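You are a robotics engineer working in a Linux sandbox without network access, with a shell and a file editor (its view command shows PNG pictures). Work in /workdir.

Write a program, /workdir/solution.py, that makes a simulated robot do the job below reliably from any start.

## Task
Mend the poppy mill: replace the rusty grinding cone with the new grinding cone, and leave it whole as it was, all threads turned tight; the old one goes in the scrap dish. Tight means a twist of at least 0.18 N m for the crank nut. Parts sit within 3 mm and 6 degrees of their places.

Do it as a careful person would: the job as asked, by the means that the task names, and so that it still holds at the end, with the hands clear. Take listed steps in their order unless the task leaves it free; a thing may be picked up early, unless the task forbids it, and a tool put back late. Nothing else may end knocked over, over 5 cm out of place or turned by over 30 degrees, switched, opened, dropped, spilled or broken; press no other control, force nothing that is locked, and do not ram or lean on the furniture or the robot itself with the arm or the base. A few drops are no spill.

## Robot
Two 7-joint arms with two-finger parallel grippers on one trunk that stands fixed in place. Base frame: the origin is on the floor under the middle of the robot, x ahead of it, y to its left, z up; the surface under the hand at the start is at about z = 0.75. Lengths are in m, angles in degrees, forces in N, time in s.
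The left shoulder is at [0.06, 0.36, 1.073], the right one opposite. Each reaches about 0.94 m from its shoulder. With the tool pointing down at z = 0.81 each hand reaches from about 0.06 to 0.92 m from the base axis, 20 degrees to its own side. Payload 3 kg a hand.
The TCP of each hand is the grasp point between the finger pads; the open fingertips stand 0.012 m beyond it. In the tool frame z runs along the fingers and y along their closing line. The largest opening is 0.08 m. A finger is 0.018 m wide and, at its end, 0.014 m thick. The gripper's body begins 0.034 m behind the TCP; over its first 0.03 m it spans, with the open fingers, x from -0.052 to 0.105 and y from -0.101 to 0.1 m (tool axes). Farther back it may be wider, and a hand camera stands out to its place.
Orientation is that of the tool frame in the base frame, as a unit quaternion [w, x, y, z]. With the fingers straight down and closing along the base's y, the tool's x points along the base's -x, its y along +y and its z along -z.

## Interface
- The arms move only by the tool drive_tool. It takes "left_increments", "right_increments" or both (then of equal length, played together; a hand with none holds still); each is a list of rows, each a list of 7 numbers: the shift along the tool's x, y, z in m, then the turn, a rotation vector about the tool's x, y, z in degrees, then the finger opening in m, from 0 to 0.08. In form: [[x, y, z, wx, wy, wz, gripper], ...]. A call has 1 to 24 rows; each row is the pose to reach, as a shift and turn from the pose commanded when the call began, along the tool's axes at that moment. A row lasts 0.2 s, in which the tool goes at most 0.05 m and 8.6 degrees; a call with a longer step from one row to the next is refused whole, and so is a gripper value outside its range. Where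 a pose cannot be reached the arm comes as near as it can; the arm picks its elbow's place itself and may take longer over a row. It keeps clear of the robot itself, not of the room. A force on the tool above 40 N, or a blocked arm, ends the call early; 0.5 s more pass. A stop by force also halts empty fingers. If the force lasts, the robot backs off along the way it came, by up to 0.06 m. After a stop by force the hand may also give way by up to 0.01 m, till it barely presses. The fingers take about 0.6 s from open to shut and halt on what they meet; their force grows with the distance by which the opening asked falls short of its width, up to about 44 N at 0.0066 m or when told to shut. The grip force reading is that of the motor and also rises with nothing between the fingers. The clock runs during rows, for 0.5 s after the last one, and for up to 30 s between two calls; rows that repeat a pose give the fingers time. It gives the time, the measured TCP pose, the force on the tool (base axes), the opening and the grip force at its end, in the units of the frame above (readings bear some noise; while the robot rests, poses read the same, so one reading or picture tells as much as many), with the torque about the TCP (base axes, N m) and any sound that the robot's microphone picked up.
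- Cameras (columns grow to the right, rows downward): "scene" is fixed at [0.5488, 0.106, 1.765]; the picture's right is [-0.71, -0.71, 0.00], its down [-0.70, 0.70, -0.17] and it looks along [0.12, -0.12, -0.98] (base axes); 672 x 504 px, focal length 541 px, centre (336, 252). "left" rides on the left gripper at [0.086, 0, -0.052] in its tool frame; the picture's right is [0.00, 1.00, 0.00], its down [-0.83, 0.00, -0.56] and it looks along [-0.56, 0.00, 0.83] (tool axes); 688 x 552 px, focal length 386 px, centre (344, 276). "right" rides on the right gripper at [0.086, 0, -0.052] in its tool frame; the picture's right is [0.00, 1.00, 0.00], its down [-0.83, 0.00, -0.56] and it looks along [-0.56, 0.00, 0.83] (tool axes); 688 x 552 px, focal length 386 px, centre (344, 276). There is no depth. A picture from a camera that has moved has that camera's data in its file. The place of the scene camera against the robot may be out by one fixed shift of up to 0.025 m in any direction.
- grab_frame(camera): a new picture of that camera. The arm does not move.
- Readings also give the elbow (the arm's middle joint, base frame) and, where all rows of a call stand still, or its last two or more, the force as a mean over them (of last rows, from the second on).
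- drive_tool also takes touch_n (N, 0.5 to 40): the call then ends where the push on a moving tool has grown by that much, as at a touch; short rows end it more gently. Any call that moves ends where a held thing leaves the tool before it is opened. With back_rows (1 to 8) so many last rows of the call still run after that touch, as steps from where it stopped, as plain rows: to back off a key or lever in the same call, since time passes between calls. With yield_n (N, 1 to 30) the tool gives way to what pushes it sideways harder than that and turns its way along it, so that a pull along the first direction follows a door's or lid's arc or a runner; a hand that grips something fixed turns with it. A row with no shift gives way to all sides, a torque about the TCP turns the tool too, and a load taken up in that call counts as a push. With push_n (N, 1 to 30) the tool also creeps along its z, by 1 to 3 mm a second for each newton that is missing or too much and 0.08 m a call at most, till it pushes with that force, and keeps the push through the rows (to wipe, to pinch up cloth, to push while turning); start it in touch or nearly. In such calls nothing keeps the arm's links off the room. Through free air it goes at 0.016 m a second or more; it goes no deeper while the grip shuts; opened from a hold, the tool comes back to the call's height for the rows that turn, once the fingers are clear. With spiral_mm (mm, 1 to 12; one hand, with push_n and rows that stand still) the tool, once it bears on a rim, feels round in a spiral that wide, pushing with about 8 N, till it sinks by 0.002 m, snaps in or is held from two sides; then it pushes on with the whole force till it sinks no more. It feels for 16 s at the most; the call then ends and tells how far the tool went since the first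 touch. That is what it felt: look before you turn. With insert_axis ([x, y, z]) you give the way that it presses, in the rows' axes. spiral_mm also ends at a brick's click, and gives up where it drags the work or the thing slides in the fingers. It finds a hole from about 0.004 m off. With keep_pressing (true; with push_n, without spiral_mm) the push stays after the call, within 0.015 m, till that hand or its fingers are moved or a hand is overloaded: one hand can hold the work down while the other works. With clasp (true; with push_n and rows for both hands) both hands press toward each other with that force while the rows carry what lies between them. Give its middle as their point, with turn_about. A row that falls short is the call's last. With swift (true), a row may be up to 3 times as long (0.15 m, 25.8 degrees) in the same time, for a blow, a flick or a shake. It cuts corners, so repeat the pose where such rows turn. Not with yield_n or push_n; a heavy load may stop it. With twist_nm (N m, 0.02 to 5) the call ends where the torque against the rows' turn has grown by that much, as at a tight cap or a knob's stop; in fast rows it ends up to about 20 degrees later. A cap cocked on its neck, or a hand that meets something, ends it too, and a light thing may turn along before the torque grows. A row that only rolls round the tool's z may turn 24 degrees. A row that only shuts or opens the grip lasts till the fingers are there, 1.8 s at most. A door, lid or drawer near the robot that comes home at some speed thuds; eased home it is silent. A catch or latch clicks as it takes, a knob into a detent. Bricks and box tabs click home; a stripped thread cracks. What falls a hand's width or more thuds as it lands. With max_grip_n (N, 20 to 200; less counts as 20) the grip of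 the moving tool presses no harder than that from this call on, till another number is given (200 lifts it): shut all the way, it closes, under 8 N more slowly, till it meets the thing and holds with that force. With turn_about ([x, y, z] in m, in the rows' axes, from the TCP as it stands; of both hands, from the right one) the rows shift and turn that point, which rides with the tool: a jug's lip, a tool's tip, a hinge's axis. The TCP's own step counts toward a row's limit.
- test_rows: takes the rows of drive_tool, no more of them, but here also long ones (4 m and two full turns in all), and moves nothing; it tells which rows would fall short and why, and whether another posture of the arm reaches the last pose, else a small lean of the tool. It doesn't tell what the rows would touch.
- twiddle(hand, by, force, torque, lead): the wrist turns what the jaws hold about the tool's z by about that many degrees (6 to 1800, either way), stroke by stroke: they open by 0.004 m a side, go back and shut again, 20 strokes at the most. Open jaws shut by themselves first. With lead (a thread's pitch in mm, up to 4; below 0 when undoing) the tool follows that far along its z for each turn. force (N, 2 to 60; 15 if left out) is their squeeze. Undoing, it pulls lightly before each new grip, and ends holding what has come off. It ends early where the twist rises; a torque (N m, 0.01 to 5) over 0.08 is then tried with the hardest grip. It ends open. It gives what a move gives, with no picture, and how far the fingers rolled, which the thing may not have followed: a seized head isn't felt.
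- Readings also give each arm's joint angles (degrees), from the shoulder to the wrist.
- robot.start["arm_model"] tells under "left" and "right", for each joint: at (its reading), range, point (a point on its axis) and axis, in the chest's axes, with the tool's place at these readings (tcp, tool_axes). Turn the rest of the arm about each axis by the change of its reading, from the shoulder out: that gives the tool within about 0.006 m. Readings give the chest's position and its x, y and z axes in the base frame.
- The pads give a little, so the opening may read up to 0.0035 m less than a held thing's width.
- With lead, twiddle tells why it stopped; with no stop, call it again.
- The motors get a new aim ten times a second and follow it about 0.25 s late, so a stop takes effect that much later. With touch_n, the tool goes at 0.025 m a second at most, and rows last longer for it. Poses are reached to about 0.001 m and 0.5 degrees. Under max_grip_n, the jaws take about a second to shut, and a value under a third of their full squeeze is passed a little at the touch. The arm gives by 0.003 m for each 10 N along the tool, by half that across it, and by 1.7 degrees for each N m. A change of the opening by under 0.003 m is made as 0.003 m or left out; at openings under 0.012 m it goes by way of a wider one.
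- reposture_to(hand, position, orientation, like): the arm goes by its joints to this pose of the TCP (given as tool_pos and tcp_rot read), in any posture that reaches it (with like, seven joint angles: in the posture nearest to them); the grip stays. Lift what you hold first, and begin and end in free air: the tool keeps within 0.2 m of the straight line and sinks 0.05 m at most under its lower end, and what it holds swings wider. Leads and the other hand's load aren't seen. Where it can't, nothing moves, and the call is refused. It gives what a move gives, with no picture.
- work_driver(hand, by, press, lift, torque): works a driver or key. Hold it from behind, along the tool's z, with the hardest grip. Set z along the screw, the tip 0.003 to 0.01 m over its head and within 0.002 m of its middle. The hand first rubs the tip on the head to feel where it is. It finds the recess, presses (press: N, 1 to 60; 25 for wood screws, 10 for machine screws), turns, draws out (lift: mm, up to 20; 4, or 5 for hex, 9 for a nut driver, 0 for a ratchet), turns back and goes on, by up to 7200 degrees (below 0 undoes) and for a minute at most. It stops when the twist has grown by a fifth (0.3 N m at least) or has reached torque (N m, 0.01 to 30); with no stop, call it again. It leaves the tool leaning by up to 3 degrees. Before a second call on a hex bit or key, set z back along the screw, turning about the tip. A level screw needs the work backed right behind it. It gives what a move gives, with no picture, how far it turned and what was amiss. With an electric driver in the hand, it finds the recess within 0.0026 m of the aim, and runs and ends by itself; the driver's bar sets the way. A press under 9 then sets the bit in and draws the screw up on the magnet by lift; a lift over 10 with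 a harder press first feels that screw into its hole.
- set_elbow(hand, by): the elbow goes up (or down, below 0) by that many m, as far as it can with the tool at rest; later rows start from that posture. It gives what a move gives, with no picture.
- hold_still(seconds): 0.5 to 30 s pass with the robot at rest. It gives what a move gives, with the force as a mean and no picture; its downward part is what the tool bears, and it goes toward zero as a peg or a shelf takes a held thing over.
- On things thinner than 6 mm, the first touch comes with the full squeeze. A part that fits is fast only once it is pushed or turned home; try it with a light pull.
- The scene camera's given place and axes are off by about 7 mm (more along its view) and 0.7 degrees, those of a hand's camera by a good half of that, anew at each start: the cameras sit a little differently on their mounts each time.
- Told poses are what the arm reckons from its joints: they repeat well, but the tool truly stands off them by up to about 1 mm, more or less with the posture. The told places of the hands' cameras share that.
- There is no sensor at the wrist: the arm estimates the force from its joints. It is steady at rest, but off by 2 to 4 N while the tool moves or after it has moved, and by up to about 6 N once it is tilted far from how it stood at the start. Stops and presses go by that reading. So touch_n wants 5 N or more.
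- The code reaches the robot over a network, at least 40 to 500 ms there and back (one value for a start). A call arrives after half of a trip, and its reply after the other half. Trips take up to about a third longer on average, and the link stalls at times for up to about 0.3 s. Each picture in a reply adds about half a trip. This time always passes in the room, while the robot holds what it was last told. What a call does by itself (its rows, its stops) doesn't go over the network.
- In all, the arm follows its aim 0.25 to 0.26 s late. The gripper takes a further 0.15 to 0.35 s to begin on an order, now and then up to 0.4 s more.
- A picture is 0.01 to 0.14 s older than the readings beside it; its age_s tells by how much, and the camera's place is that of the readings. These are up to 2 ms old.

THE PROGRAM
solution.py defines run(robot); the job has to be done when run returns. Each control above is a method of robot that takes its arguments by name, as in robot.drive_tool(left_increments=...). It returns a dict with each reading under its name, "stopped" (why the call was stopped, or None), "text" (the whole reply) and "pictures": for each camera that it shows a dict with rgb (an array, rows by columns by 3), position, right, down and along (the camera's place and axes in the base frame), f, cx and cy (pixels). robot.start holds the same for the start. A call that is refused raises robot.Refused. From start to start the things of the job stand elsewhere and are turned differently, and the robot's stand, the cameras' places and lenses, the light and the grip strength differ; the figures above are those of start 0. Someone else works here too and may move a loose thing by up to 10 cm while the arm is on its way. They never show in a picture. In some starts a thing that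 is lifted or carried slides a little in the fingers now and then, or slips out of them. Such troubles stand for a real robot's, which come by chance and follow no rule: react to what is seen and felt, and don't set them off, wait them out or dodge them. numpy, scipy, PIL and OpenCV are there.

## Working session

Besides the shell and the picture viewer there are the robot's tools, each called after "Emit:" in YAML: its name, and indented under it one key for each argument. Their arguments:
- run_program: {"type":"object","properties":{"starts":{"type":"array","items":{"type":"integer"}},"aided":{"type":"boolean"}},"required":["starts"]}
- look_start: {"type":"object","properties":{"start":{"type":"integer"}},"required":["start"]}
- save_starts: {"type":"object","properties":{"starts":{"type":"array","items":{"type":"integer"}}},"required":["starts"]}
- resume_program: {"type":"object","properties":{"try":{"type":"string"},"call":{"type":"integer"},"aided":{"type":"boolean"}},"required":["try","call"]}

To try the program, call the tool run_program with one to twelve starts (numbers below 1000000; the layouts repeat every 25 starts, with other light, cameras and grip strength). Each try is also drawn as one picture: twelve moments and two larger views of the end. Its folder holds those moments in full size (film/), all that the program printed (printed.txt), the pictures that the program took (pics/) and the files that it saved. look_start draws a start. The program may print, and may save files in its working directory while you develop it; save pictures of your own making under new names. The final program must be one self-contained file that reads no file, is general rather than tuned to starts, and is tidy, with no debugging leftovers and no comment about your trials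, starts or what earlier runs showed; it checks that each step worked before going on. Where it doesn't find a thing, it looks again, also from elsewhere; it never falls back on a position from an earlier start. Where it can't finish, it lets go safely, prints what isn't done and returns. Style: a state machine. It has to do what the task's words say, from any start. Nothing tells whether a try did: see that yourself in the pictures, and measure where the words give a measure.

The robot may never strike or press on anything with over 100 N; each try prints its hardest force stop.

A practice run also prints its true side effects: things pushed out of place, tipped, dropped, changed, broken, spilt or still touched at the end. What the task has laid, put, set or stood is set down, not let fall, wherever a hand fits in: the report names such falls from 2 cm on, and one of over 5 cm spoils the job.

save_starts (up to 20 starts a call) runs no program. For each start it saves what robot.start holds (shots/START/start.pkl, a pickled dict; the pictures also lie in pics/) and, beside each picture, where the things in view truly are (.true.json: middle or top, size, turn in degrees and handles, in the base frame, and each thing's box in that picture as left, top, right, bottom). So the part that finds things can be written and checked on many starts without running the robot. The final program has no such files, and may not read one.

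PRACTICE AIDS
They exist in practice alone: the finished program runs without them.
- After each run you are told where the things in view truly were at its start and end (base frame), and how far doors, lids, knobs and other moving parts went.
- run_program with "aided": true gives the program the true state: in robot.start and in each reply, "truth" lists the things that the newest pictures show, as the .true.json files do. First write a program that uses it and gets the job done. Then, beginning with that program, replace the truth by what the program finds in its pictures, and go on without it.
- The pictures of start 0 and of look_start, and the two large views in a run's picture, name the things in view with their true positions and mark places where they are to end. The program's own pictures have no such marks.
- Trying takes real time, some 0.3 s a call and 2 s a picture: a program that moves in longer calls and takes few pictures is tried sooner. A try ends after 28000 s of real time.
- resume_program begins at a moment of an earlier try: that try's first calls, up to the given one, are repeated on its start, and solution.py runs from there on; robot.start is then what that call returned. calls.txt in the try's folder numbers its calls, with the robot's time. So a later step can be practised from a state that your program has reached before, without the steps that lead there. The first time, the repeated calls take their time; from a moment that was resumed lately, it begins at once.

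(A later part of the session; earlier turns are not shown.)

```bash
cd /workdir; cat dev/src/30_view.py dev/src/40_find.py
```

```text
# ---------------------------------------------------------------- pictures

def sample(image, uv):
    """Bilinear look-up at pixel places of shape (rows, columns, 2); zero outside the picture."""
    uv = uv.astype(np.float32, copy=False)
    return np.concatenate([cv2.remap(image, uv[i:i + 30000], None, cv2.INTER_LINEAR) for i in range(0, len(uv), 30000)])


def told_camera(picture):
    u, _, v = np.linalg.svd(np.c_[picture["right"], picture["down"], picture["along"]])
    return Pose(picture["position"], u @ v)


class View:
    """One picture with its camera; that of a hand also knows where the tool and its fingers stood."""

    def __init__(self, picture, camera, tool=None, gap=0.0):
        self.rgb = np.asarray(picture["rgb"], np.float32)
        self.smooth = cv2.GaussianBlur(self.rgb, (0, 0), 0.7)
        self.camera, self.tool, self.gap = camera, tool, gap
        self.f = float(picture["f"])
        self.centre = vec(picture["cx"] - 0.5, picture["cy"] - 0.5)
        self.size = vec(self.rgb.shape[1], self.rgb.shape[0])
        self.free = np.ones(self.rgb.shape[:2], np.float32)
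        self.fields = {}

    def mask_fingers(self):
        self.free[:] = 1
        self.fields = {}
        for a, b in finger_boxes(self.gap):
            corners = self.project(self.tool(grid(*zip(a, b)) * MM))
            cv2.fillConvexPoly(self.free, cv2.convexHull(np.round(corners).astype(np.int32)), 0)
        return self

    def project(self, points, camera=None):
        camera = camera or self.camera
        q = (points - camera.p) @ camera.R
        return self.centre + self.f * q[..., :2] / np.maximum(q[..., 2:], 1e-3)

    def ground(self, uv, z):
        """Where the rays of these pixels meet the level plane at height z."""
        xy = (np.asarray(uv, float) - self.centre) / self.f
        rays = np.concatenate([xy, np.ones(xy.shape[:-1] + (1,))], axis=-1) @ self.camera.R.T
        return self.camera.p + rays * (z - self.camera.p[2]) / rays[..., 2:]

    def pixel(self, point):
        """The width that a pixel covers at that point."""
        return float(np.linalg.norm(point - self.camera.p)) / self.f

    def sees(self, points, others=()):
        uv = self.project(points)
        seen = ((uv > 3) & (uv < self.size - 4)).all(axis=1) & (sample(self.free, uv[None])[0] > 0.9)
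        for shape, pose in others:
            back = pose.inverse()
            seen &= ~shape.hides(back(points), back(self.camera.p))
        return seen

    def edges(self, shape, pose):
        """The shape's outline from here: points in its own frame, their pixels, pixel normals and weights."""
        points, tangents, weights = shape.outline(pose.inverse()(self.camera.p))
        uv = self.project(pose(points))
        along = self.project(pose(points + 0.1 * MM * tangents)) - uv
        along /= np.maximum(np.linalg.norm(along, axis=1, keepdims=True), 1e-9)
        return points, uv, np.c_[-along[:, 1], along[:, 0]], weights

    def field(self, blur):
        """Edge direction at each pixel as cosine and sine of twice its angle, fading where the edge is faint."""
        if 0 not in self.fields:
            image = np.log(cv2.GaussianBlur(self.rgb, (0, 0), 1.0) + 40)
            gx, gy = (cv2.Sobel(image, -1, *d, scale=0.125) for d in ((1, 0), (0, 1)))
            xx, yy, xy = (gx * gx).mean(axis=2), (gy * gy).mean(axis=2), (gx * gy).mean(axis=2)
            self.fields[0] = np.dstack([xx - yy, 2 * xy]) * (self.free / (xx + yy + 0.012 ** 2))[..., None]
        if blur not in self.fields:
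            self.fields[blur] = cv2.GaussianBlur(self.fields[0], (0, 0), blur)
        return self.fields[blur]

    def agreement(self, uv, normals, blur=0):
        """From -1 to 1 for each place: how well the picture shows an edge with that normal there."""
        field = sample(self.field(blur), uv)
        x, y = normals.astype(np.float32).T
        return field[..., 0] * (x * x - y * y) + field[..., 1] * (2 * x * y)

    def edge_offsets(self, uv, normals, reach):
        """Distance along each normal to the likeliest edge within reach, and how clear that edge is."""
        steps = np.arange(-reach - 1, reach + 1.01, 0.5)
        line = uv[:, None] + steps[None, :, None] * normals[:, None]
        side = np.c_[-normals[:, 1], normals[:, 0]][:, None]
        profile = sum(sample(self.smooth, line + k * side) for k in (-1.2, 0, 1.2)) / 3
        slope = np.linalg.norm(profile[:, 2:] - profile[:, :-2], axis=2)
        contrast = (slope / (profile[:, 1:-1].mean(axis=2) + 40))[:, 1:-1]
        middle = slope[:, 1:-1]
        clear = ((middle >= slope[:, :-2]) & (middle > slope[:, 2:])) * contrast / (contrast + 0.06)
        rows = np.arange(len(uv))
        best = (clear * np.exp(-0.5 * (steps[2:-2] / (0.8 * reach)) ** 2)).argmax(axis=1)
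        a, b, c = (slope[rows, best + k] for k in range(3))
        fraction = np.clip(0.5 * (a - c) / np.minimum(a - 2 * b + c, -1e-6), -0.5, 0.5)
        return steps[2:-2][best] + 0.5 * fraction, clear[rows, best] ** 2

    def colour(self, points, others=()):
        """The median colour at those of the points that are in sight, or None."""
        points = points[self.sees(points, others)]
        return np.median(sample(self.smooth, self.project(points)[None])[0], axis=0) if len(points) else None


def sweep(view, shape, pose, shifts, blur=0):
    """How well the shape's edges agree with the picture, for each shift of its pose."""
    points, _, normals, weights = view.edges(shape, pose)
    q = ((pose(points) - view.camera.p) @ view.camera.R).astype(np.float32)
    moves = (shifts @ view.camera.R).astype(np.float32)
    scale = np.float32(view.f) / np.maximum(q[:, 2] + moves[:, 2:], np.float32(1e-3))
    uv = np.dstack([(q[:, k] + moves[:, k:k + 1]) * scale + np.float32(view.centre[k]) for k in (0, 1)])
    return view.agreement(uv, normals, blur) @ (weights / max(weights.sum(), 1)).astype(np.float32)


def support(views, shape, pose, others=()):
    """From 0 to 1: how much of the shape's outline the pictures show at this pose."""
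    found = total = 0.0
    for view in views:
        points, uv, normals, weights = view.edges(shape, pose)
        seen = view.sees(pose(points), others)
        near = uv[None] + vec(-0.8, 0, 0.8)[:, None, None] * normals[None]
        found += np.clip(view.agreement(near, normals).max(axis=0), -0.3, 0.8) / 0.8 @ (weights * seen)
        total += max(weights @ seen, 0.6 * weights.sum())
    return found / max(total, 1e-9)


def adjust(poses, spreads, sightings, reaches):
    """Moves the poses till the pictures' edges fit; spreads tell how far each may be off (m, degrees).

    sightings(poses) lists what is seen as (view, camera, shape, pose, things in the way).
    """
    spreads = np.concatenate(spreads)
    free = np.flatnonzero(spreads)
    x = np.zeros(len(spreads))

    def moved(x):
        return [pose.nudged((x * spreads)[6 * i:6 * i + 6]) for i, pose in enumerate(poses)]

    for reach in reaches:
        probes = [sightings(moved(x + 0.01 * np.eye(len(x))[k])) for k in free]
        hessian, gradient = np.eye(len(free)), -x[free]
        for i, (view, camera, shape, pose, others) in enumerate(sightings(moved(x))):
            view.camera = camera
            edges = view.edges(shape, pose)
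            seen = view.sees(pose(edges[0]), others)
            if not seen.any():
                continue
            points, uv, normals, weights = (a[seen] for a in edges)
            offsets, clear = view.edge_offsets(uv, normals, reach)
            weights = 2 * weights * clear / (1 + (offsets / (0.4 * reach)) ** 2) ** 2
            slopes = np.array([((view.project(probe[i][3](points), probe[i][1]) - uv) * normals).sum(axis=1) / 0.01
                               for probe in probes])
            hessian += (slopes * weights) @ slopes.T
            gradient += (slopes * weights) @ offsets
        x[free] += np.linalg.solve(hessian, gradient)
    return moved(x)


def spread(level, height, tilt, yaw):
    return vec(level * MM, level * MM, height * MM, tilt, tilt, yaw)


def refine(views, shape, pose, spreads, others=(), reaches=(5, 4, 3, 2, 2), pivot=None):
    """The pose that fits the views best; it moves along and about the axes of the pivot."""
    pivot = pivot or Pose(pose.p)
    rest = pivot.inverse() @ pose
    return adjust([pivot], [spreads], lambda moved: [(v, v.camera, shape, moved[0] @ rest, others) for v in views],
                  reaches)[0] @ rest


def hunt(view, shape, poses, radius, keep, coarse=2.0):
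    """The best of the given poses, each shifted over the level within radius: a list of (score, pose)."""
    found = []
    for pose in poses:
        step = coarse * view.pixel(pose.p)
        tiles = int(np.ceil(radius / (45 * step)))
        half = radius / tiles
        shifts = grid(ticks(half, step), ticks(half, step), [0])
        for middle in grid(*2 * [np.linspace(half - radius, radius - half, tiles)], [0]):
            uv = view.project(pose.p + middle)
            if (uv < -130).any() or (uv > view.size + 130).any():
                continue
            scores = sweep(view, shape, pose.shifted(middle), shifts, coarse / 2 if coarse > 1.2 else 0)
            for _ in range(min(keep, 3)):
                best = scores.argmax()
                found.append((float(scores[best]), pose.shifted(middle + shifts[best])))
                scores[np.abs(shifts - shifts[best]).max(axis=1) < 4.5 * step] = -1
    return distinct(found, shape, keep, 4 * coarse * view.pixel(poses[0].p))


def distinct(found, shape, keep, apart):
    """The best finds that don't repeat each other."""
    kept, probe = [], shape.points[::max(1, len(shape.points) // 16)]
    for score, pose in sorted(found, key=lambda find: -find[0]):
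        if all(np.linalg.norm(pose(probe) - other(probe), axis=1).max() > apart for _, other in kept):
            kept.append((score, pose))
            if len(kept) == keep:
                break
    return kept


# ---------------------------------------------------------------- finding things

def calibrate_eye(view):
    """The true place of a hand's camera in the tool's frame, from where it shows the finger pads."""
    pads, told = pad_edges(view.gap), view.camera
    shifts = grid(ticks(12 * MM, 0.6 * MM), ticks(12 * MM, 0.6 * MM), ticks(16 * MM, 1.6 * MM)) @ told.R.T
    shift = shifts[sweep(view, pads, view.tool, shifts, 1.2).argmax()]
    camera = adjust([told.shifted(-shift)], [spread(4, 4, 0.1, 0.4)],
                    lambda moved: [(view, moved[0], pads, view.tool, ())], (5, 4, 3, 2))[0]
    view.camera = camera
    return view.tool.inverse() @ camera, support([view], pads, view.tool)


def blobs(view, mask, z, width):
    """Places at height z where the mask fills a patch about that wide, the fullest first."""
    size = width / view.pixel(view.ground(view.centre, z))
    full = cv2.GaussianBlur(mask.astype(np.float32), (0, 0), size / 3)
    rows, columns = np.nonzero((full >= cv2.dilate(full, np.ones((int(size), int(size))))) & (full > 0.15))
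    order = np.argsort(-full[rows, columns])[:8]
    return view.ground(np.c_[columns, rows][order], z)


def fit_mill(view, guess, radius):
    """The whole mill near a guess: its pose, with x toward the crank's knob, and how well that fits."""
    rim = Shape().circle(57.9, 104.9, 48).circle(54.9, 104.9, 48, weight=0.5)
    pose = hunt(view, rim, [guess], radius, 1, 1.5)[0][1]
    pose = refine([view], rim, pose, spread(5, 10, 0, 0))
    shifts = grid(*2 * [ticks(2 * view.pixel(pose.p), view.pixel(pose.p))], [0])
    scores = {yaw: sum(sweep(view, shape, pose.turned(yaw).raised(z * MM), shifts, 1.0).max()
                       for shape, z in ((MILL, 0), (BRIDGE, 105), (CRANK, 114))) for yaw in range(0, 360, 3)}
    pose = pose.turned(max(scores, key=scores.get))
    pose = adjust([pose], [spread(5, 10, 0, 3)], lambda moved: whole_mill(view, view.camera, moved[0]), (4, 3, 2))[0]
    return pose, np.mean([support([view], *seen[2:]) for seen in whole_mill(view, view.camera, pose)])


def whole_mill(view, camera, mill):
    stack = [(MILL, mill), (BRIDGE, mill.raised(105 * MM)), (CRANK, mill.raised(114 * MM)), (NUT, mill.raised(128 * MM))]
    return [(view, camera, shape, pose, stack[i + 1:]) for i, (shape, pose) in enumerate(stack)]


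def find_mill(view, z):
    red, green, blue = view.smooth.transpose(2, 0, 1)
    places = blobs(view, (blue > 1.5 * red + 4) & (blue > 1.15 * green), z + 0.095, 0.11)
    fits = [fit_mill(view, Pose(place).at_height(z), 0.035) for place in places if in_workspace(place)]
    return max(fits, key=lambda fit: fit[1], default=(None, 0.0))


def find_dish(view, z):
    pale = view.smooth.min(axis=2)
    white = (pale > 0.7 * view.smooth.max(axis=2)) & (pale > 0.8 * np.percentile(pale, 98))
    fits = [fit_dish(view, Pose(place).at_height(z), 0.03) for place in blobs(view, white, z + 0.01, 0.1)
            if in_workspace(place)]
    return max(fits, key=lambda fit: fit[1], default=(None, 0.0))


def fit_dish(view, guess, radius, others=()):
    fits = []
    for _, pose in hunt(view, DISH, [guess.turned(yaw) for yaw in range(-45, 45, 6)], radius, 3, 3.0):
        pose = refine([view], DISH, pose, spread(6, 4, 0, 4), others, (7, 5, 4, 3, 2))
        floor = view.colour(pose(grid(ticks(0.036, 0.012), ticks(0.036, 0.012), [0.004])), others)
        if floor is not None and floor.min() > max(0.55 * floor.max(), 90):
            fits.append((pose, support([view], DISH, pose, others)))
    return max(fits, key=lambda fit: fit[1], default=(None, 0.0))


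def in_workspace(place):
    return 0.3 < place[0] < 1.0 and abs(place[1]) < 0.7
```

```bash
cd /workdir; cat dev/src/50_arm.py dev/src/60_plan.py; cat dev/prod.py
```

```text
# ---------------------------------------------------------------- the arms

FLIP = Pose(R=np.diag([-1.0, 1.0, -1.0]))
HAND_LENGTH, WRIST_OFFSET, ARM_LENGTH = 0.207, 0.088, 0.713
WRIST_RANGE = (-197, 103)


class Slipped(Exception):
    """The held part is no longer in the fingers."""


class Blocked(Exception):
    """A move met something, or fell short of its aim."""


class Stuck(Exception):
    """The job can't be taken further."""


def pointing_down(place, yaw):
    return Pose(place, about_z(yaw)) @ FLIP


def lean_of(tool):
    return (tool @ FLIP).tilt


def backed(tool, by):
    return tool.nudged(vec(0, 0, -by, 0, 0, 0))


class Arm:
    """One arm. aim is the pose last commanded, pose the one last measured; hold is the held part in the tool's frame."""

    def __init__(self, robot, side):
        self.robot, self.side = robot, side
        model = robot.start["arm_model"][side]
        self.shoulder = vec(*robot.start["chest position"]) + model["point"][0]
        self.roll_range = model["range"][-1]
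        self.sense = float(np.sign(self.shoulder[1]))
        self.rest = pointing_down(vec(0.40, 0.46 * self.sense, 1.08), 0)
        self.read(robot.start)
        self.aim, self.opening = self.pose, min(self.gap, 0.08)
        self.part = self.hold = self.eye = None

    def read(self, reply):
        w, x, y, z = reply[self.side + "_tcp_rot"]
        self.pose = Pose(reply[self.side + "_tool_pos"], Rotation.from_quat([x, y, z, w]).as_matrix())
        self.gap = reply[self.side + "_finger_gap"]
        self.twist = reply[self.side + "_wrist_torque"][2]
        self.roll = reply[self.side + "_joint angles"][-1]

    def calibrate(self, reply):
        picture = reply["pictures"][self.side]
        self.read(reply)
        eye, quality = calibrate_eye(View(picture, told_camera(picture), self.pose, self.gap))
        self.eye = eye if quality > 0.7 else None

    def look(self):
        reply = self.robot.grab_frame(camera=self.side)
        self.read(reply)
        if self.eye is None:
            self.calibrate(reply)
        picture = reply["pictures"][self.side]
        camera = self.pose @ self.eye if self.eye else told_camera(picture)
        return View(picture, camera, self.pose, self.gap).mask_fingers()

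    def bearing(self, place):
        return float(np.degrees(np.arctan2(place[1] - self.shoulder[1], place[0] - self.shoulder[0])))

    def wrist(self, tool):
        """About where the last joint stands for this pose."""
        return wrap(self.sense * ((tool @ FLIP).yaw - self.bearing(tool.p)) + 45) - 45

    def reaches(self, tool):
        joint = backed(tool, HAND_LENGTH).p - self.shoulder
        along = joint @ tool.axis
        stretch = np.hypot(np.linalg.norm(joint - along * tool.axis) - WRIST_OFFSET, along)
        return 0.3 < stretch < ARM_LENGTH and WRIST_RANGE[0] < self.wrist(tool) < WRIST_RANGE[1]

    def roll_room(self, way):
        """Degrees that the wrist can still roll: way is 1 for anticlockwise seen from above, else -1."""
        low, high = self.roll_range
        return (high - self.roll if way * self.sense > 0 else self.roll - low) - 9

    def between(self, start, end, shares):
        """Poses on the way, with the yaw going the way round that the wrist can."""
        a, b = start @ FLIP, end @ FLIP
        yaw = self.sense * (self.wrist(end) - self.wrist(start)) + self.bearing(end.p) - self.bearing(start.p)
        leans = [turn_of(swing(UP, pose.axis)) for pose in (a, b)]
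        return [Pose(a.p + t * (b.p - a.p), turn(leans[0] + t * (leans[1] - leans[0])) @ about_z(a.yaw + t * yaw)) @ FLIP
                for t in shares], abs(yaw) + np.linalg.norm(leans[1] - leans[0])

    def drive(self, rows, **options):
        """Plays rows of drive_tool; tells whether they were stopped."""
        start, last = self.aim, np.asarray(rows[-1], float)
        reply = self.robot.drive_tool(**{self.side + "_increments": np.asarray(rows, float).tolist()}, **options)
        self.read(reply)
        self.aim, self.opening = start.nudged(last), last[6]
        stopped, short = reply["stopped"] or "", "out of reach" in reply["text"]
        if "row's line" in stopped and np.linalg.norm(last[3:6]) < 0.01:
            way = unit(self.aim.p - start.p)
            self.aim = start.shifted(way * ((self.pose.p - start.p) @ way))
        elif stopped or short or "push_n" in options:
            short &= np.linalg.norm(self.pose.p - self.aim.p) > 3 * MM or \
                np.linalg.norm(turn_of(self.pose.R.T @ self.aim.R)) > 2
            self.aim = self.pose
        if self.part and ("left the tool" in stopped or self.gap < 0.006):
            raise Slipped
        if short or stopped and not {"touch_n", "twist_nm", "push_n"} & set(options):
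            raise Blocked
        return bool(stopped)

    def go(self, goal, step=0.04, opening=None, settle=0, **options):
        """A straight move, step metres to the row; tells whether it was stopped."""
        opening = self.opening if opening is None else opening
        angle = self.between(self.aim, goal, ())[1]
        n = int(max(np.linalg.norm(goal.p - self.aim.p) / step, angle / 8)) + 1
        poses = self.between(self.aim, goal, np.arange(1, n + 1) / n)[0] + [goal] * settle
        for i in range(0, len(poses), 21):
            steps = [self.aim.inverse() @ pose for pose in poses[i:i + 21]]
            if self.drive([np.r_[s.p, turn_of(s.R), opening] for s in steps], **options):
                return True
        return False

    def place_exactly(self, goal):
        """A short move that also makes up for what the arm stands off its aim."""
        offset = np.clip(self.aim.p - self.pose.p, -2 * MM, 2 * MM)
        self.go(goal.shifted(offset), 0.015, settle=1)

    def feel(self, shift, force=8, step=4 * MM):
        """Moves slowly till it touches something; tells how much of the way was left."""
        goal, left = self.aim.shifted(shift), np.linalg.norm(shift)
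        while self.go(goal, step, touch_n=force):
            before, left = left, float((goal.p - self.aim.p) @ unit(shift))
            if before - left < 1.5 * MM or left < 4 * MM:
                return left
        return 0.0

    def grip(self, opening):
        self.drive([[0, 0, 0, 0, 0, 0, opening]])

    def let_go(self, opening):
        self.part = self.hold = None
        self.grip(opening)

    def roll_rows(self, degrees, rise, opening, pace=23.5):
        n = int(abs(degrees) / pace) + 1
        return [[0, 0, -rise * k / n, 0, 0, -degrees * k / n, opening] for k in range(1, n + 1)]


# ---------------------------------------------------------------- the parts and where the hands fit in

SPINDLE_TIP = 0.140
BOARD_THICKNESS = 0.012
THREAD_PITCH = 1.25 * MM
HOVER = 0.045


class Part:
    """A loose part. Heights are over its own foot; seat is that of its foot on the mill."""

    def __init__(self, name, shape, seat, width, grip, depth, middle, period=None, colour=None):
        self.name, self.shape, self.period, self.colour = name, shape, period, colour
        self.seat, self.width, self.grip, self.depth = seat * MM, width * MM, grip * MM, depth * MM
        self.middle = vec(*middle) * MM
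        self.pose = self.last_seen = None
        self.home_yaw = 0.0
        self.tries = 0


def make_parts():
    return (Part("crank nut", NUT, 128, 27.2, 14, 4, (0, 0, 9)),
            Part("crank", CRANK, 114, 22, 14, 5, (41, 0, 12), 360),
            Part("bearing bridge", BRIDGE, 105, 22, 10.5, 4, (0, 0, 4.5), 180),
            Part("rusty grinding cone", CONE, 60, 18, 39, 10, (0, 0, 16), colour="rust"),
            Part("new grinding cone", CONE, 60, 18, 39, 10, (0, 0, 16), colour="steel"))


def gap_between(shape, pose, others):
    """About the least distance between a shape and any of the others."""
    least, points, back = 1.0, pose(shape.points), pose.inverse()
    for other, at in others:
        theirs = at(other.points)
        if (theirs.min(axis=0) - points.max(axis=0))[:2].max() < 0.04 > (points.min(axis=0) - theirs.max(axis=0))[:2].max():
            least = min(least, other.distance(at.inverse()(points)).min(), shape.distance(back(theirs)).min())
    return least


class Bench:
    """What is known of the things on the table."""

    def __init__(self):
        self.parts = self.nut, self.crank, self.bridge, self.rusty, self.new = make_parts()
        self.mill = self.board = self.dish = None

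    @property
    def table(self):
        return self.mill.p[2] - BOARD_THICKNESS

    def things(self, *without):
        fixed = [(MILL, self.mill), (BOARD, self.board), (DISH, self.dish)]
        loose = [(part.shape, part.pose) for part in self.parts if part not in without]
        return [(shape, pose) for shape, pose in fixed + loose if pose]

    def home(self, part):
        return self.mill.raised(part.seat).turned(part.home_yaw)

    def on_spindle(self, part):
        return bool(part.pose) and span(part.pose.p, self.mill.p) < 5 * MM and part.pose.tilt < 15 \
            and part.pose.p[2] < self.mill.p[2] + SPINDLE_TIP

    def at_home(self, part):
        home = self.home(part)
        return self.on_spindle(part) and abs(part.pose.p[2] - home.p[2]) < 2 * MM and part.pose.tilt < 4 \
            and (not part.period or abs(wrap(part.pose.yaw - home.yaw, part.period)) < 4)

    def in_dish(self, part):
        return np.abs(self.dish.inverse()(part.pose(part.middle))[:2]).max() < 0.04

    def clear_of_mill(self, part):
        return gap_between(part.shape, part.pose, [(MILL, self.mill)]) > 0.005

    def ground(self, place):
        """Height of the table, board or dish at a place."""
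        if self.dish and np.abs(self.dish.inverse()(place)[:2]).max() < 0.05:
            return self.dish.p[2] + 4 * MM
        return self.mill.p[2] if (np.abs(self.board.inverse()(place)[:2]) < (0.34, 0.165)).all() else self.table

    def room(self, shape, pose, *without):
        return min(gap_between(shape, pose, self.things(*without)), pose(shape.points)[:, 2].min() - self.table)

    def hand_room(self, tool, fingers, *without):
        return self.room(fingers, tool, *without), self.room(PALM, tool, *without)

    def travel_height(self, arm, goal, opening):
        """The lowest height at which the hand and its load pass clear of everything on the way."""
        bodies = [(PALM, Pose()), (fingers_shape(max(opening, arm.gap)), Pose())]
        bodies += [(arm.part.shape, arm.hold)] if arm.part else []
        angle = arm.between(arm.aim, goal, ())[1]
        n = int(max(span(arm.aim.p, goal.p) / 0.02, angle / 12)) + 2
        way = arm.between(arm.aim, goal, np.linspace(0, 1, n))[0]
        top = self.mill.p[2] + 0.22
        z = min(arm.aim.p[2], goal.p[2])
        for tool in way:
            while z < top and min(self.room(shape, tool.at_height(z) @ offset) for shape, offset in bodies) < 0.011:
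                z += 0.005
        return z

    def grasp_choices(self, part):
        """Tool poses that close across the part, each with a cost for being askew."""
        pose = part.pose
        if part.period:
            closings = [pose.R[:, 1], -pose.R[:, 1]]
        else:
            closings = [pose.R @ about_z(yaw - pose.yaw)[:, 1] for yaw in range(0, 360, 15)]
            level = unit(np.cross(UP, pose.axis))
            closings += [level, -level] if pose.tilt > 8 else []
        for closing in closings:
            down = unit(closing * closing[2] - UP)
            straight = [-pose.axis] if pose.tilt < 40 else []
            for along in straight + [turn(closing * pitch) @ down for pitch in (-40, -30, -20, -10, 10, 20, 30, 40, 0)]:
                tool = Pose(pose(UP * part.grip), np.c_[np.cross(closing, along), closing, along])
                if lean_of(tool) < 45:
                    yield 0.02 * lean_of(tool) + 0.05 * angle_between(-along, pose.axis), tool

    def plan_grasp(self, part, arms, spurned=()):
        """The best of the arms' grasps as (arm, tool pose, opening), or None; the first arm is preferred."""
        choices = []
        for cost, tool in self.grasp_choices(part):
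            for rank, arm in enumerate(arms):
                if arm.reaches(tool) and arm.reaches(backed(tool, HOVER)) and not any(
                        arm is other and np.abs(tool.R - failed.R).max() < 0.15 for other, failed in spurned):
                    turning = abs(arm.wrist(tool) - arm.wrist(arm.aim)) / 600 + abs(arm.wrist(tool) + 20) / 500
                    fitting = part.period and not arm.reaches(self.home(part) @ part.pose.inverse() @ tool)
                    choices.append((cost + turning + 0.6 * rank + 1.5 * bool(fitting), arm, tool))
        best, least = None, np.inf
        for cost, arm, tool in sorted(choices, key=lambda choice: choice[0]):
            if cost >= least:
                break
            for extra, penalty in ((0.020, 0.0), (0.009, 0.5)):
                cleared = self.clear_grasp(part, tool, part.width + extra)
                if cleared and cost + penalty + cleared[1] < least:
                    best, least = (arm, cleared[0], part.width + extra), cost + penalty + cleared[1]
        return best

    def clear_grasp(self, part, tool, opening):
        """The grasp drawn back till the hand is clear, and a cost for what it lacks in depth and room; or None."""
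        fingers = fingers_shape(opening)
        back = 0.0
        while back <= part.depth:
            grasp = backed(tool, back)
            tips, palm = self.hand_room(grasp, fingers, part)
            lack = 1.2 * MM - min(tips, palm, gap_between(PALM, grasp, [(part.shape, part.pose)]))
            if lack <= 0:
                if min(min(self.hand_room(backed(grasp, d), fingers, part)) for d in (0.012, 0.025, 0.04)) <= 0:
                    return None
                return grasp, 80 * back + 60 * max(0.0, 0.012 - palm)
            back += lack + 0.1 * MM
        return None

    def parking(self, arm, worker, scene):
        """Where the tool sets its part down on the free table, upright if it can, within the worker's reach."""
        part, spots = arm.part, []
        places = grid(self.mill.p[0] - np.arange(0.19, 0.30, 0.02), self.mill.p[1] + ticks(0.26, 0.02), [self.table])
        patch = grid(ticks(0.03, 0.01), ticks(0.03, 0.01), [0])
        colours = sample(scene.smooth, scene.project(places[:, None] + patch)) + 1
        tints = colours / colours.sum(axis=2, keepdims=True)
        odd = (np.abs(tints - np.median(tints, axis=(0, 1))).sum(axis=2) > 0.12).mean(axis=1)
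        for place, strange in zip(places, odd):
            spots.append((span(place, self.mill.p) + 0.3 * strange - 0.15 * worker.sense * (place[1] - self.mill.p[1]), place))
        others = [(shape, pose) for shape, pose in self.things(part) if shape is not BOARD]
        for tilt in range(0, 181, 10):
            for _, place in sorted(spots, key=lambda spot: spot[0])[:None if tilt == 0 else 40]:
                for tool in self.set_downs(arm, part, place, tilt):
                    pose = tool @ arm.hold
                    if arm.reaches(tool) and arm.reaches(tool.raised(0.15)) \
                            and worker.reaches(pointing_down(tool.raised(0.1).p, worker.bearing(tool.p))) \
                            and gap_between(part.shape, pose, others) > 0.039 \
                            and gap_between(part.shape, pose, [(BOARD, self.board)]) > 0.025 \
                            and self.room(PALM, tool, part) > (0.012 if tilt == 0 else 0.004):
                        return tool
        return None

    def set_downs(self, arm, part, place, tilt=0):
        """Tool poses that rest the held part on a place, with its axis leaning by tilt at the most."""
        held = arm.aim @ arm.hold
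        natural = Pose(R=(pointing_down(place, 0) @ arm.hold).R)
        righted = Pose(R=turn(turn_of(swing(natural.axis, UP)) * max(0.0, 1 - tilt / max(natural.tilt, 1e-6))) @ natural.R)
        if part.period and righted.tilt < 30:
            yaws = [self.home(part).yaw - righted.yaw + d for d in (0, 180, 90, -90, 45, -45, 135, -135)]
        else:
            yaws = [(arm.aim @ FLIP).yaw] * (held.tilt < 10) + [arm.bearing(place) + d for d in (0, -90, 90, 180)]
        for yaw in yaws:
            pose = righted.turned(yaw)
            pose = pose.shifted(place - vec(*pose(part.middle)[:2], pose(part.shape.points)[:, 2].min()))
            tool = pose @ arm.hold.inverse()
            if lean_of(tool) < 42:
                yield tool

    def scrapping(self, arm):
        """Where the tool sets its part down in the dish, leaning out where the arm is too short; or None."""
        toward = unit((arm.shoulder - self.dish.p) * (1, 1, 0))
        for inward, lean in ((0, 0), (0.012, 0), (0.012, 5), (0.015, 10), (0.015, 15)):
            place = self.dish.p + toward * inward + UP * (4 + 0.37 * lean) * MM
            for tool in self.set_downs(arm, arm.part, place):
                tool = Pose(place, turn(np.cross(UP, toward) * lean)) @ tool.shifted(-place)
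                if arm.reaches(tool) and arm.reaches(tool.raised(0.05)) and self.room(PALM, tool, arm.part) > 0.008:
                    return tool
        return None
import glob,pickle,json,time,sys,os
for _f in sorted(glob.glob('/workdir/dev/src/*.py')): exec(compile(open(_f).read(),_f,'exec'))
np.set_printoptions(precision=2,suppress=True,linewidth=200)
def tool_of(r,h):
    q=r[h+'_tcp_rot']; return Pose(r[h+'_tool_pos'],Rotation.from_quat([*q[1:],q[0]]).as_matrix())
def drawv(v,items,sc=2,crop=None,text=None):
    im=cv2.resize(np.clip(v.rgb*(0.75+0.25*v.free[...,None]),0,255).astype(np.uint8)[:,:,::-1].copy(),None,fx=sc,fy=sc,interpolation=cv2.INTER_CUBIC if sc>1 else cv2.INTER_AREA)
    for j,(sh,po) in enumerate(items):
        if po is None: continue
        for p in v.edges(sh,po)[1]: cv2.circle(im,(int(round((p[0]+.5)*sc-.5)),int(round((p[1]+.5)*sc-.5))),1,[(0,255,0),(255,0,255),(255,255,0),(0,0,255)][j%4],-1)
    if crop: im=im[int(crop[1]*sc):int(crop[3]*sc),int(crop[0]*sc):int(crop[2]*sc)].copy()
    if text: cv2.putText(im,text,(3,14),0,0.45,(0,255,0),1)
    return im
def sheet(ims,cols,out='/workdir/dev/m1.png'):
    h=max(i.shape[0] for i in ims); w=max(i.shape[1] for i in ims)
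    ims=[cv2.copyMakeBorder(i,0,h-i.shape[0],0,w-i.shape[1],cv2.BORDER_CONSTANT) for i in ims]
    while len(ims)%cols: ims.append(np.zeros_like(ims[0]))
    cv2.imwrite(out,np.vstack([np.hstack(ims[i:i+cols]) for i in range(0,len(ims),cols)]))
def shot_truth(s):
    T={}
    for f in glob.glob(f'/workdir/shots/{s}/**/*.true.json',recursive=True):
        d=json.load(open(f)); d=d if isinstance(d,list) else d.get('things',d)
        for t in d: T[t['name']]=t
    return T
```

```bash
cd /workdir; cat solution.py | head -150; cat dev/t3.py; ls runs/009_start1 runs/008_start0 runs/007_start0 | head -120
```

```text
import numpy as np, cv2, pickle
from scipy.spatial.transform import Rotation as Rot

DOWN = np.array([[-1., 0, 0], [0, 1, 0], [0, 0, -1]])
def rz(a): return Rot.from_euler('z', a, degrees=True).as_matrix()
def ry(a): return Rot.from_euler('y', a, degrees=True).as_matrix()
def rx(a): return Rot.from_euler('x', a, degrees=True).as_matrix()
def qmat(q): return Rot.from_quat([q[1], q[2], q[3], q[0]]).as_matrix()
def down(yaw=0, pitch=0): return rz(yaw) @ ry(pitch) @ DOWN
np.set_printoptions(precision=4, suppress=True)
def rv(w): return Rot.from_rotvec(w, degrees=True).as_matrix()
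class Arm:
    def __init__(s, robot, side, g=None):
        s.r = robot; s.side = side; s.take(robot.start); s.g = min(0.08, s.gap) if g is None else g; s.sync()
    def sync(s): s.cp = s.p.copy(); s.cR = s.R.copy()
    def take(s, o):
        s.o = o; s.p = np.array(o[s.side + '_tool_pos']); s.R = qmat(o[s.side + '_tcp_rot'])
        s.f = np.array(o[s.side + '_contact_force']); s.t = np.array(o[s.side + '_wrist_torque'])
        s.gap = o[s.side + '_finger_gap']; s.gf = o[s.side + '_grasp_force']; s.q = o[s.side + '_joint angles']
        return o
    def log(s, tag=''):
        e = Rot.from_matrix(s.R @ DOWN.T).as_euler('xyz', degrees=True)
        de = Rot.from_matrix(s.R @ s.cR.T).as_rotvec(degrees=True)
        extra = [l for l in s.o['text'].split('\n') if not l.startswith(('left_','right_','chest','clock','stopped')) and 'joints allow' not in l]
        print(f"[{s.o['clock']:.1f}] {tag}: p{s.p} e{np.round(e,1)} dp{np.round(1e3*(s.p-s.cp),1)} de{np.round(de,1)} f{s.f} t{s.t} gap {s.gap} gf {s.gf} q4,7 {s.q[3]},{s.q[6]} {s.o['stopped'] or ''} {extra or ''}")
    def drive(s, rows, **kw):
        o = s.take(s.r.drive_tool(**{s.side + '_increments': [[float(v) for v in r] for r in rows]}, **kw))
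        r = rows[-1]; p0 = s.cp; R0 = s.cR; s.cp = s.cp + s.cR @ np.array(r[:3]); s.cR = s.cR @ rv(r[3:6]); s.g = r[6]
        if o['stopped'] and "row's line" in o['stopped'] and np.linalg.norm(r[3:6]) < 1e-3:
            u = s.cp - p0; u /= np.linalg.norm(u); s.cp = p0 + u * ((s.p - p0) @ u)
        elif o['stopped'] or 'out of reach' in o['text'] or 'push_n' in kw or 'yield_n' in kw: s.sync()
        return o
    def move(s, p=None, R=None, g=None, step=0.045, astep=8.4, hold=0, **kw):
        p = s.cp if p is None else np.array(p, float); R = s.cR if R is None else R
        if g is not None: s.g = g
        while True:
            d = s.cR.T @ (p - s.cp); w = Rot.from_matrix(s.cR.T @ R).as_rotvec(degrees=True)
            n = max(1, int(np.ceil(max(np.linalg.norm(d) / step, np.linalg.norm(w) / astep))))
            m = min(n, 24 - hold)
            rows = [list(d * k / n) + list(w * k / n) + [s.g] for k in range(1, m + 1)]
            rows += [rows[-1]] * hold
            o = s.drive(rows, **kw)
            if m == n or o['stopped']: return o
    def roll(s, ccw, rise=0, g=None, astep=23.9, **kw):
        rows = []
        if g is not None: s.g = g; rows.append([0, 0, 0, 0, 0, 0, g])
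        n = int(np.ceil(abs(ccw) / astep))
        rows += [[0, 0, -rise * k / n, 0, 0, -ccw * k / n, s.g] for k in range(1, n + 1)]
        return s.drive(rows, **kw)
    def grip(s, g, **kw):
        s.g = g; return s.drive([[0, 0, 0, 0, 0, 0, g]], **kw)
    def snap(s, name, cam=None):
        cam = cam or s.side
        o = s.r.grab_frame(camera=cam); pic = o['pictures'][cam]
        cv2.imwrite(f'{name}.png', np.asarray(pic['rgb'])[:, :, ::-1])
        d = dict(pic); d['p'] = s.p; d['R'] = s.R; d['truth'] = o.get('truth'); d['gap'] = s.gap
        pickle.dump(d, open(f'{name}.pkl', 'wb'))
        s.T = truth(o) if o.get('truth') else {}
        return pic
    def tr(s, *names):
        for n in names:
            t = s.T.get(n); print('       ', n, t and (t['centre'], t['yaw'], t['tilt']))
def truth(o):
    return {x['name']: x for x in o['truth']}
def both(a, b, pa, pb):
    rows = {}
    n = int(np.ceil(max(np.linalg.norm(pa - a.cp), np.linalg.norm(pb - b.cp)) / 0.045))
    for arm, p in ((a, pa), (b, pb)):
        d = arm.cR.T @ (p - arm.cp); arm.cp = p
        rows[arm.side + '_increments'] = [[float(v) for v in d * k / n] + [0, 0, 0, arm.g] for k in range(1, n + 1)]
    o = a.r.drive_tool(**rows); a.take(o); b.take(o)
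SH = {'left': np.array([0.06, 0.36]), 'right': np.array([0.06, -0.36])}
def run(robot):
    L = Arm(robot, 'left'); R = Arm(robot, 'right'); T = truth(robot.start)
    both(L, R, np.array([0.40, 0.46, 1.08]), np.array([0.40, -0.46, 1.08]))
    L.snap('s0', 'scene'); T.update(L.T); L.tr('grinding cone', 'scrap dish')
    x, y, _ = T['crank nut']['centre']
    a = L if y > 0 else R
    a.move([x - .06, y, 0.99], down(0), g=0.045); a.snap('m0'); a.log('m0')
    a.move([x, y, 0.945]); a.snap('m1'); a.log('m1')
    a.roll(80); a.snap('m2'); a.roll(-180); a.snap('m3'); a.roll(-100); a.snap('m4'); a.log('m4'); a.roll(200)
    a.tr('grinding cone', 'scrap dish')
    if a is L:
        c = np.array(T['grinding cone']['centre'])
        if np.linalg.norm(c[:2] - SH['left']) > 0.785:
            both(L, R, np.array([0.45, 0.40, 1.05]), np.array([c[0] - 0.02, c[1], 1.0])); a = R
    c = np.array(T['grinding cone']['centre'])
    a.move([c[0] - 0.03, c[1], 0.95], g=0.045); a.snap('k0'); a.tr('grinding cone')
    for k in range(3):
        c = np.array(a.T['grinding cone']['centre'])
        yaw = 0 if abs(c[0] - x) > 0.11 or abs(c[1] - y) > 0.2 else -90
        a.move([c[0], c[1], 0.95], down(yaw)); a.move([c[0], c[1], 0.85]); a.snap(f'k1{k}'); a.tr('grinding cone')
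        if np.linalg.norm(np.array(a.T['grinding cone']['centre']) - c) < 0.002: break
    a.move([c[0], c[1], c[2] + 0.0255], step=0.02, touch_n=8); a.log('at cone'); a.grip(0, max_grip_n=30); a.log('grip'); a.snap('k2'); a.tr('grinding cone')
    a.move([c[0], c[1], 0.96]); a.log('lift'); a.snap('k3'); a.tr('grinding cone')
    a.move([x - 0.25, y, 0.96], down(0)); a.log('carry'); a.snap('k4'); a.tr('grinding cone')
    a.move([x - 0.25, y, 0.81]); a.log('low'); a.snap('k5'); a.tr('grinding cone')
    a.move([x - 0.25, y, 0.79], step=0.003, touch_n=6); a.log('down')
    a.grip(0.045); a.move(a.cp + [0, 0, 0.05]); a.snap('k6'); a.tr('grinding cone', 'scrap dish'); a.snap('s1', 'scene')
from prod import *
for s in [1,2,3,4,5,6,7,8,9,10,19,20]:
    st=pickle.load(open(f'../shots/{s}/start.pkl','rb')); o=[]
    for h in('left','right'):
        t=time.time(); pic=st['pictures'][h]; v=View(pic,told_camera(pic),tool_of(st,h),st[h+'_finger_gap']); told=v.camera
        eye,sc=calibrate_eye(v); d=told.inverse()@v.camera; o.append(f'{d.p*1e3} {sc:.2f}')
    d=pickle.load(open(f'../runs/009_start{s}/s0.pkl','rb')); T={t['name']:t for n in('m2','m1','m0','k0','s0') for t in pickle.load(open(f'../runs/009_start{s}/{n}.pkl','rb'))['truth']}
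    v=View(d,told_camera(d)); t=time.time(); m,ms=find_mill(v,.762); t1=time.time(); di,ds=find_dish(v,m.p[2]); t2=time.time()
    cs=hunt(v,CONE,[Pose(m.p)],0.36,30,1.0); cs=[(support([v],CONE,p),p) for _,p in cs if span(p.p,m.p)>.09]; cs.sort(key=lambda c:-c[0]); t3=time.time()
    e=m.p-vec(*T['crank nut']['centre'][:2],.762)
    print(s,*o,'| mill',e*1e3,round(m.yaw,1),round(ms,2),'dish',(di.p-e-T['scrap dish']['centre'])[:2]*1e3,round(ds,2),'cone',[(round(c,2),int(1e3*span(p.p-e,T['grinding cone']['centre']))) for c,p in cs[:3]],np.array([t1-t,t2-t1,t3-t2]))
runs/007_start0:
calls.txt
film
film.png
k0.pkl
k0.png
k1.pkl
k1.png
k10.pkl
k10.png
k11.pkl
k11.png
k12.pkl
k12.png
k2.pkl
k2.png
k3.pkl
k3.png
k4.pkl
k4.png
k5.pkl
k5.png
k6.pkl
k6.png
k7.pkl
k7.png
k8.pkl
k8.png
k9.pkl
k9.png
pics
printed.txt
solution.py
v0.pkl
v0.png
v1.pkl
v1.png
v2.pkl
v2.png
v3.pkl
v3.png
v4.pkl
v4.png

runs/008_start0:
calls.txt
film
film.png
pics
printed.txt
solution.py
t0.pkl
t0.png
t1.pkl
t1.png
t2.pkl
t2.png

runs/009_start1:
calls.txt
film
film.png
k0.pkl
k0.png
k10.pkl
k10.png
k2.pkl
k2.png
k3.pkl
k3.png
k4.pkl
k4.png
k5.pkl
k5.png
k6.pkl
k6.png
m0.pkl
m0.png
m1.pkl
m1.png
m2.pkl
m2.png
m3.pkl
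m3.png
m4.pkl
m4.png
pics
printed.txt
s0.pkl
s0.png
s1.pkl
s1.png
solution.py
```

View /workdir/start0/pics/000_scene.png

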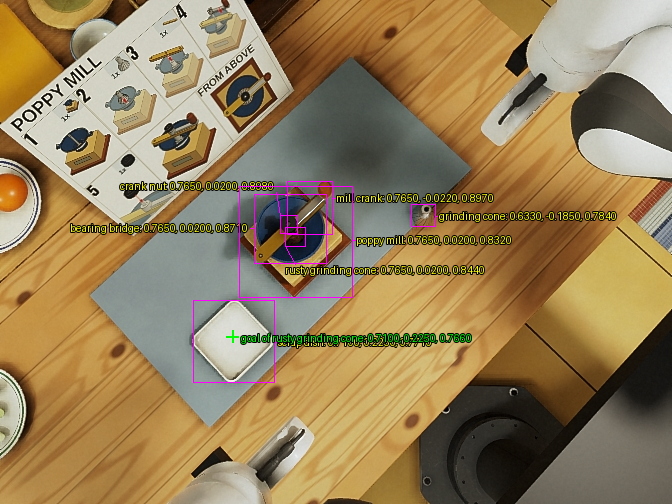

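```bash
cd /workdir/dev; cat mont.py; ls ../runs/005_start0 ../runs/006_start0; python mont.py m1.png 3 0.66 ../runs/009_start1/m0.png ../runs/009_start1/m1.png ../runs/009_start1/k0.png ../runs/009_start1/k10.png ../runs/009_start1/k3.png ../runs/009_start1/k6.png; python mont.py m2.png 4 0.5 ../runs/007_start0/k{0,1,2,3,4,5,6,7,8,9,10,11}.png
```

```text
import sys,cv2,numpy as np
out=sys.argv[1]; cols=int(sys.argv[2]); sc=float(sys.argv[3])
ims=[]
for f in sys.argv[4:]:
    crop=None
    if '@' in f:
        f,c=f.split('@'); crop=[int(v) for v in c.split(',')]
    im=cv2.imread(f)
    if crop: im=im[crop[1]:crop[3],crop[0]:crop[2]]
    im=cv2.resize(im,None,fx=sc,fy=sc,interpolation=cv2.INTER_CUBIC if sc>1 else cv2.INTER_AREA)
    cv2.putText(im,'/'.join(f.split('/')[-2:])[-34:],(3,14),0,0.45,(0,255,0),1)
    ims.append(im)
h=max(i.shape[0] for i in ims); w=max(i.shape[1] for i in ims)
ims=[cv2.copyMakeBorder(i,0,h-i.shape[0],0,w-i.shape[1],cv2.BORDER_CONSTANT) for i in ims]
while len(ims)%cols: ims.append(np.zeros_like(ims[0]))
cv2.imwrite(out,np.vstack([np.hstack(ims[i:i+cols]) for i in range(0,len(ims),cols)]))
../runs/005_start0:
c0.pkl
c0.png
c1.pkl
c1.png
c2.pkl
c2.png
c3.pkl
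c3.png
calls.txt
film
film.png
n3.pkl
n3.png
n4.pkl
n4.png
pics
printed.txt
solution.py
u0.pkl
u0.png
u4.pkl
u4.png
u7.pkl
u7.png

../runs/006_start0:
b0.pkl
b0.png
b1.pkl
b1.png
b2.pkl
b2.png
b3.pkl
b3.png
b4.pkl
b4.png
b5.pkl
b5.png
c4.pkl
c4.png
c5.pkl
c5.png
calls.txt
e0.pkl
e0.png
e1.pkl
e1.png
e2.pkl
e2.png
e2s.pkl
e2s.png
film
film.png
pics
printed.txt
r0.pkl
r0.png
r1.pkl
r1.png
r2.pkl
r2.png
r3.pkl
r3.png
r4.pkl
r4.png
r5.pkl
r5.png
solution.py
```

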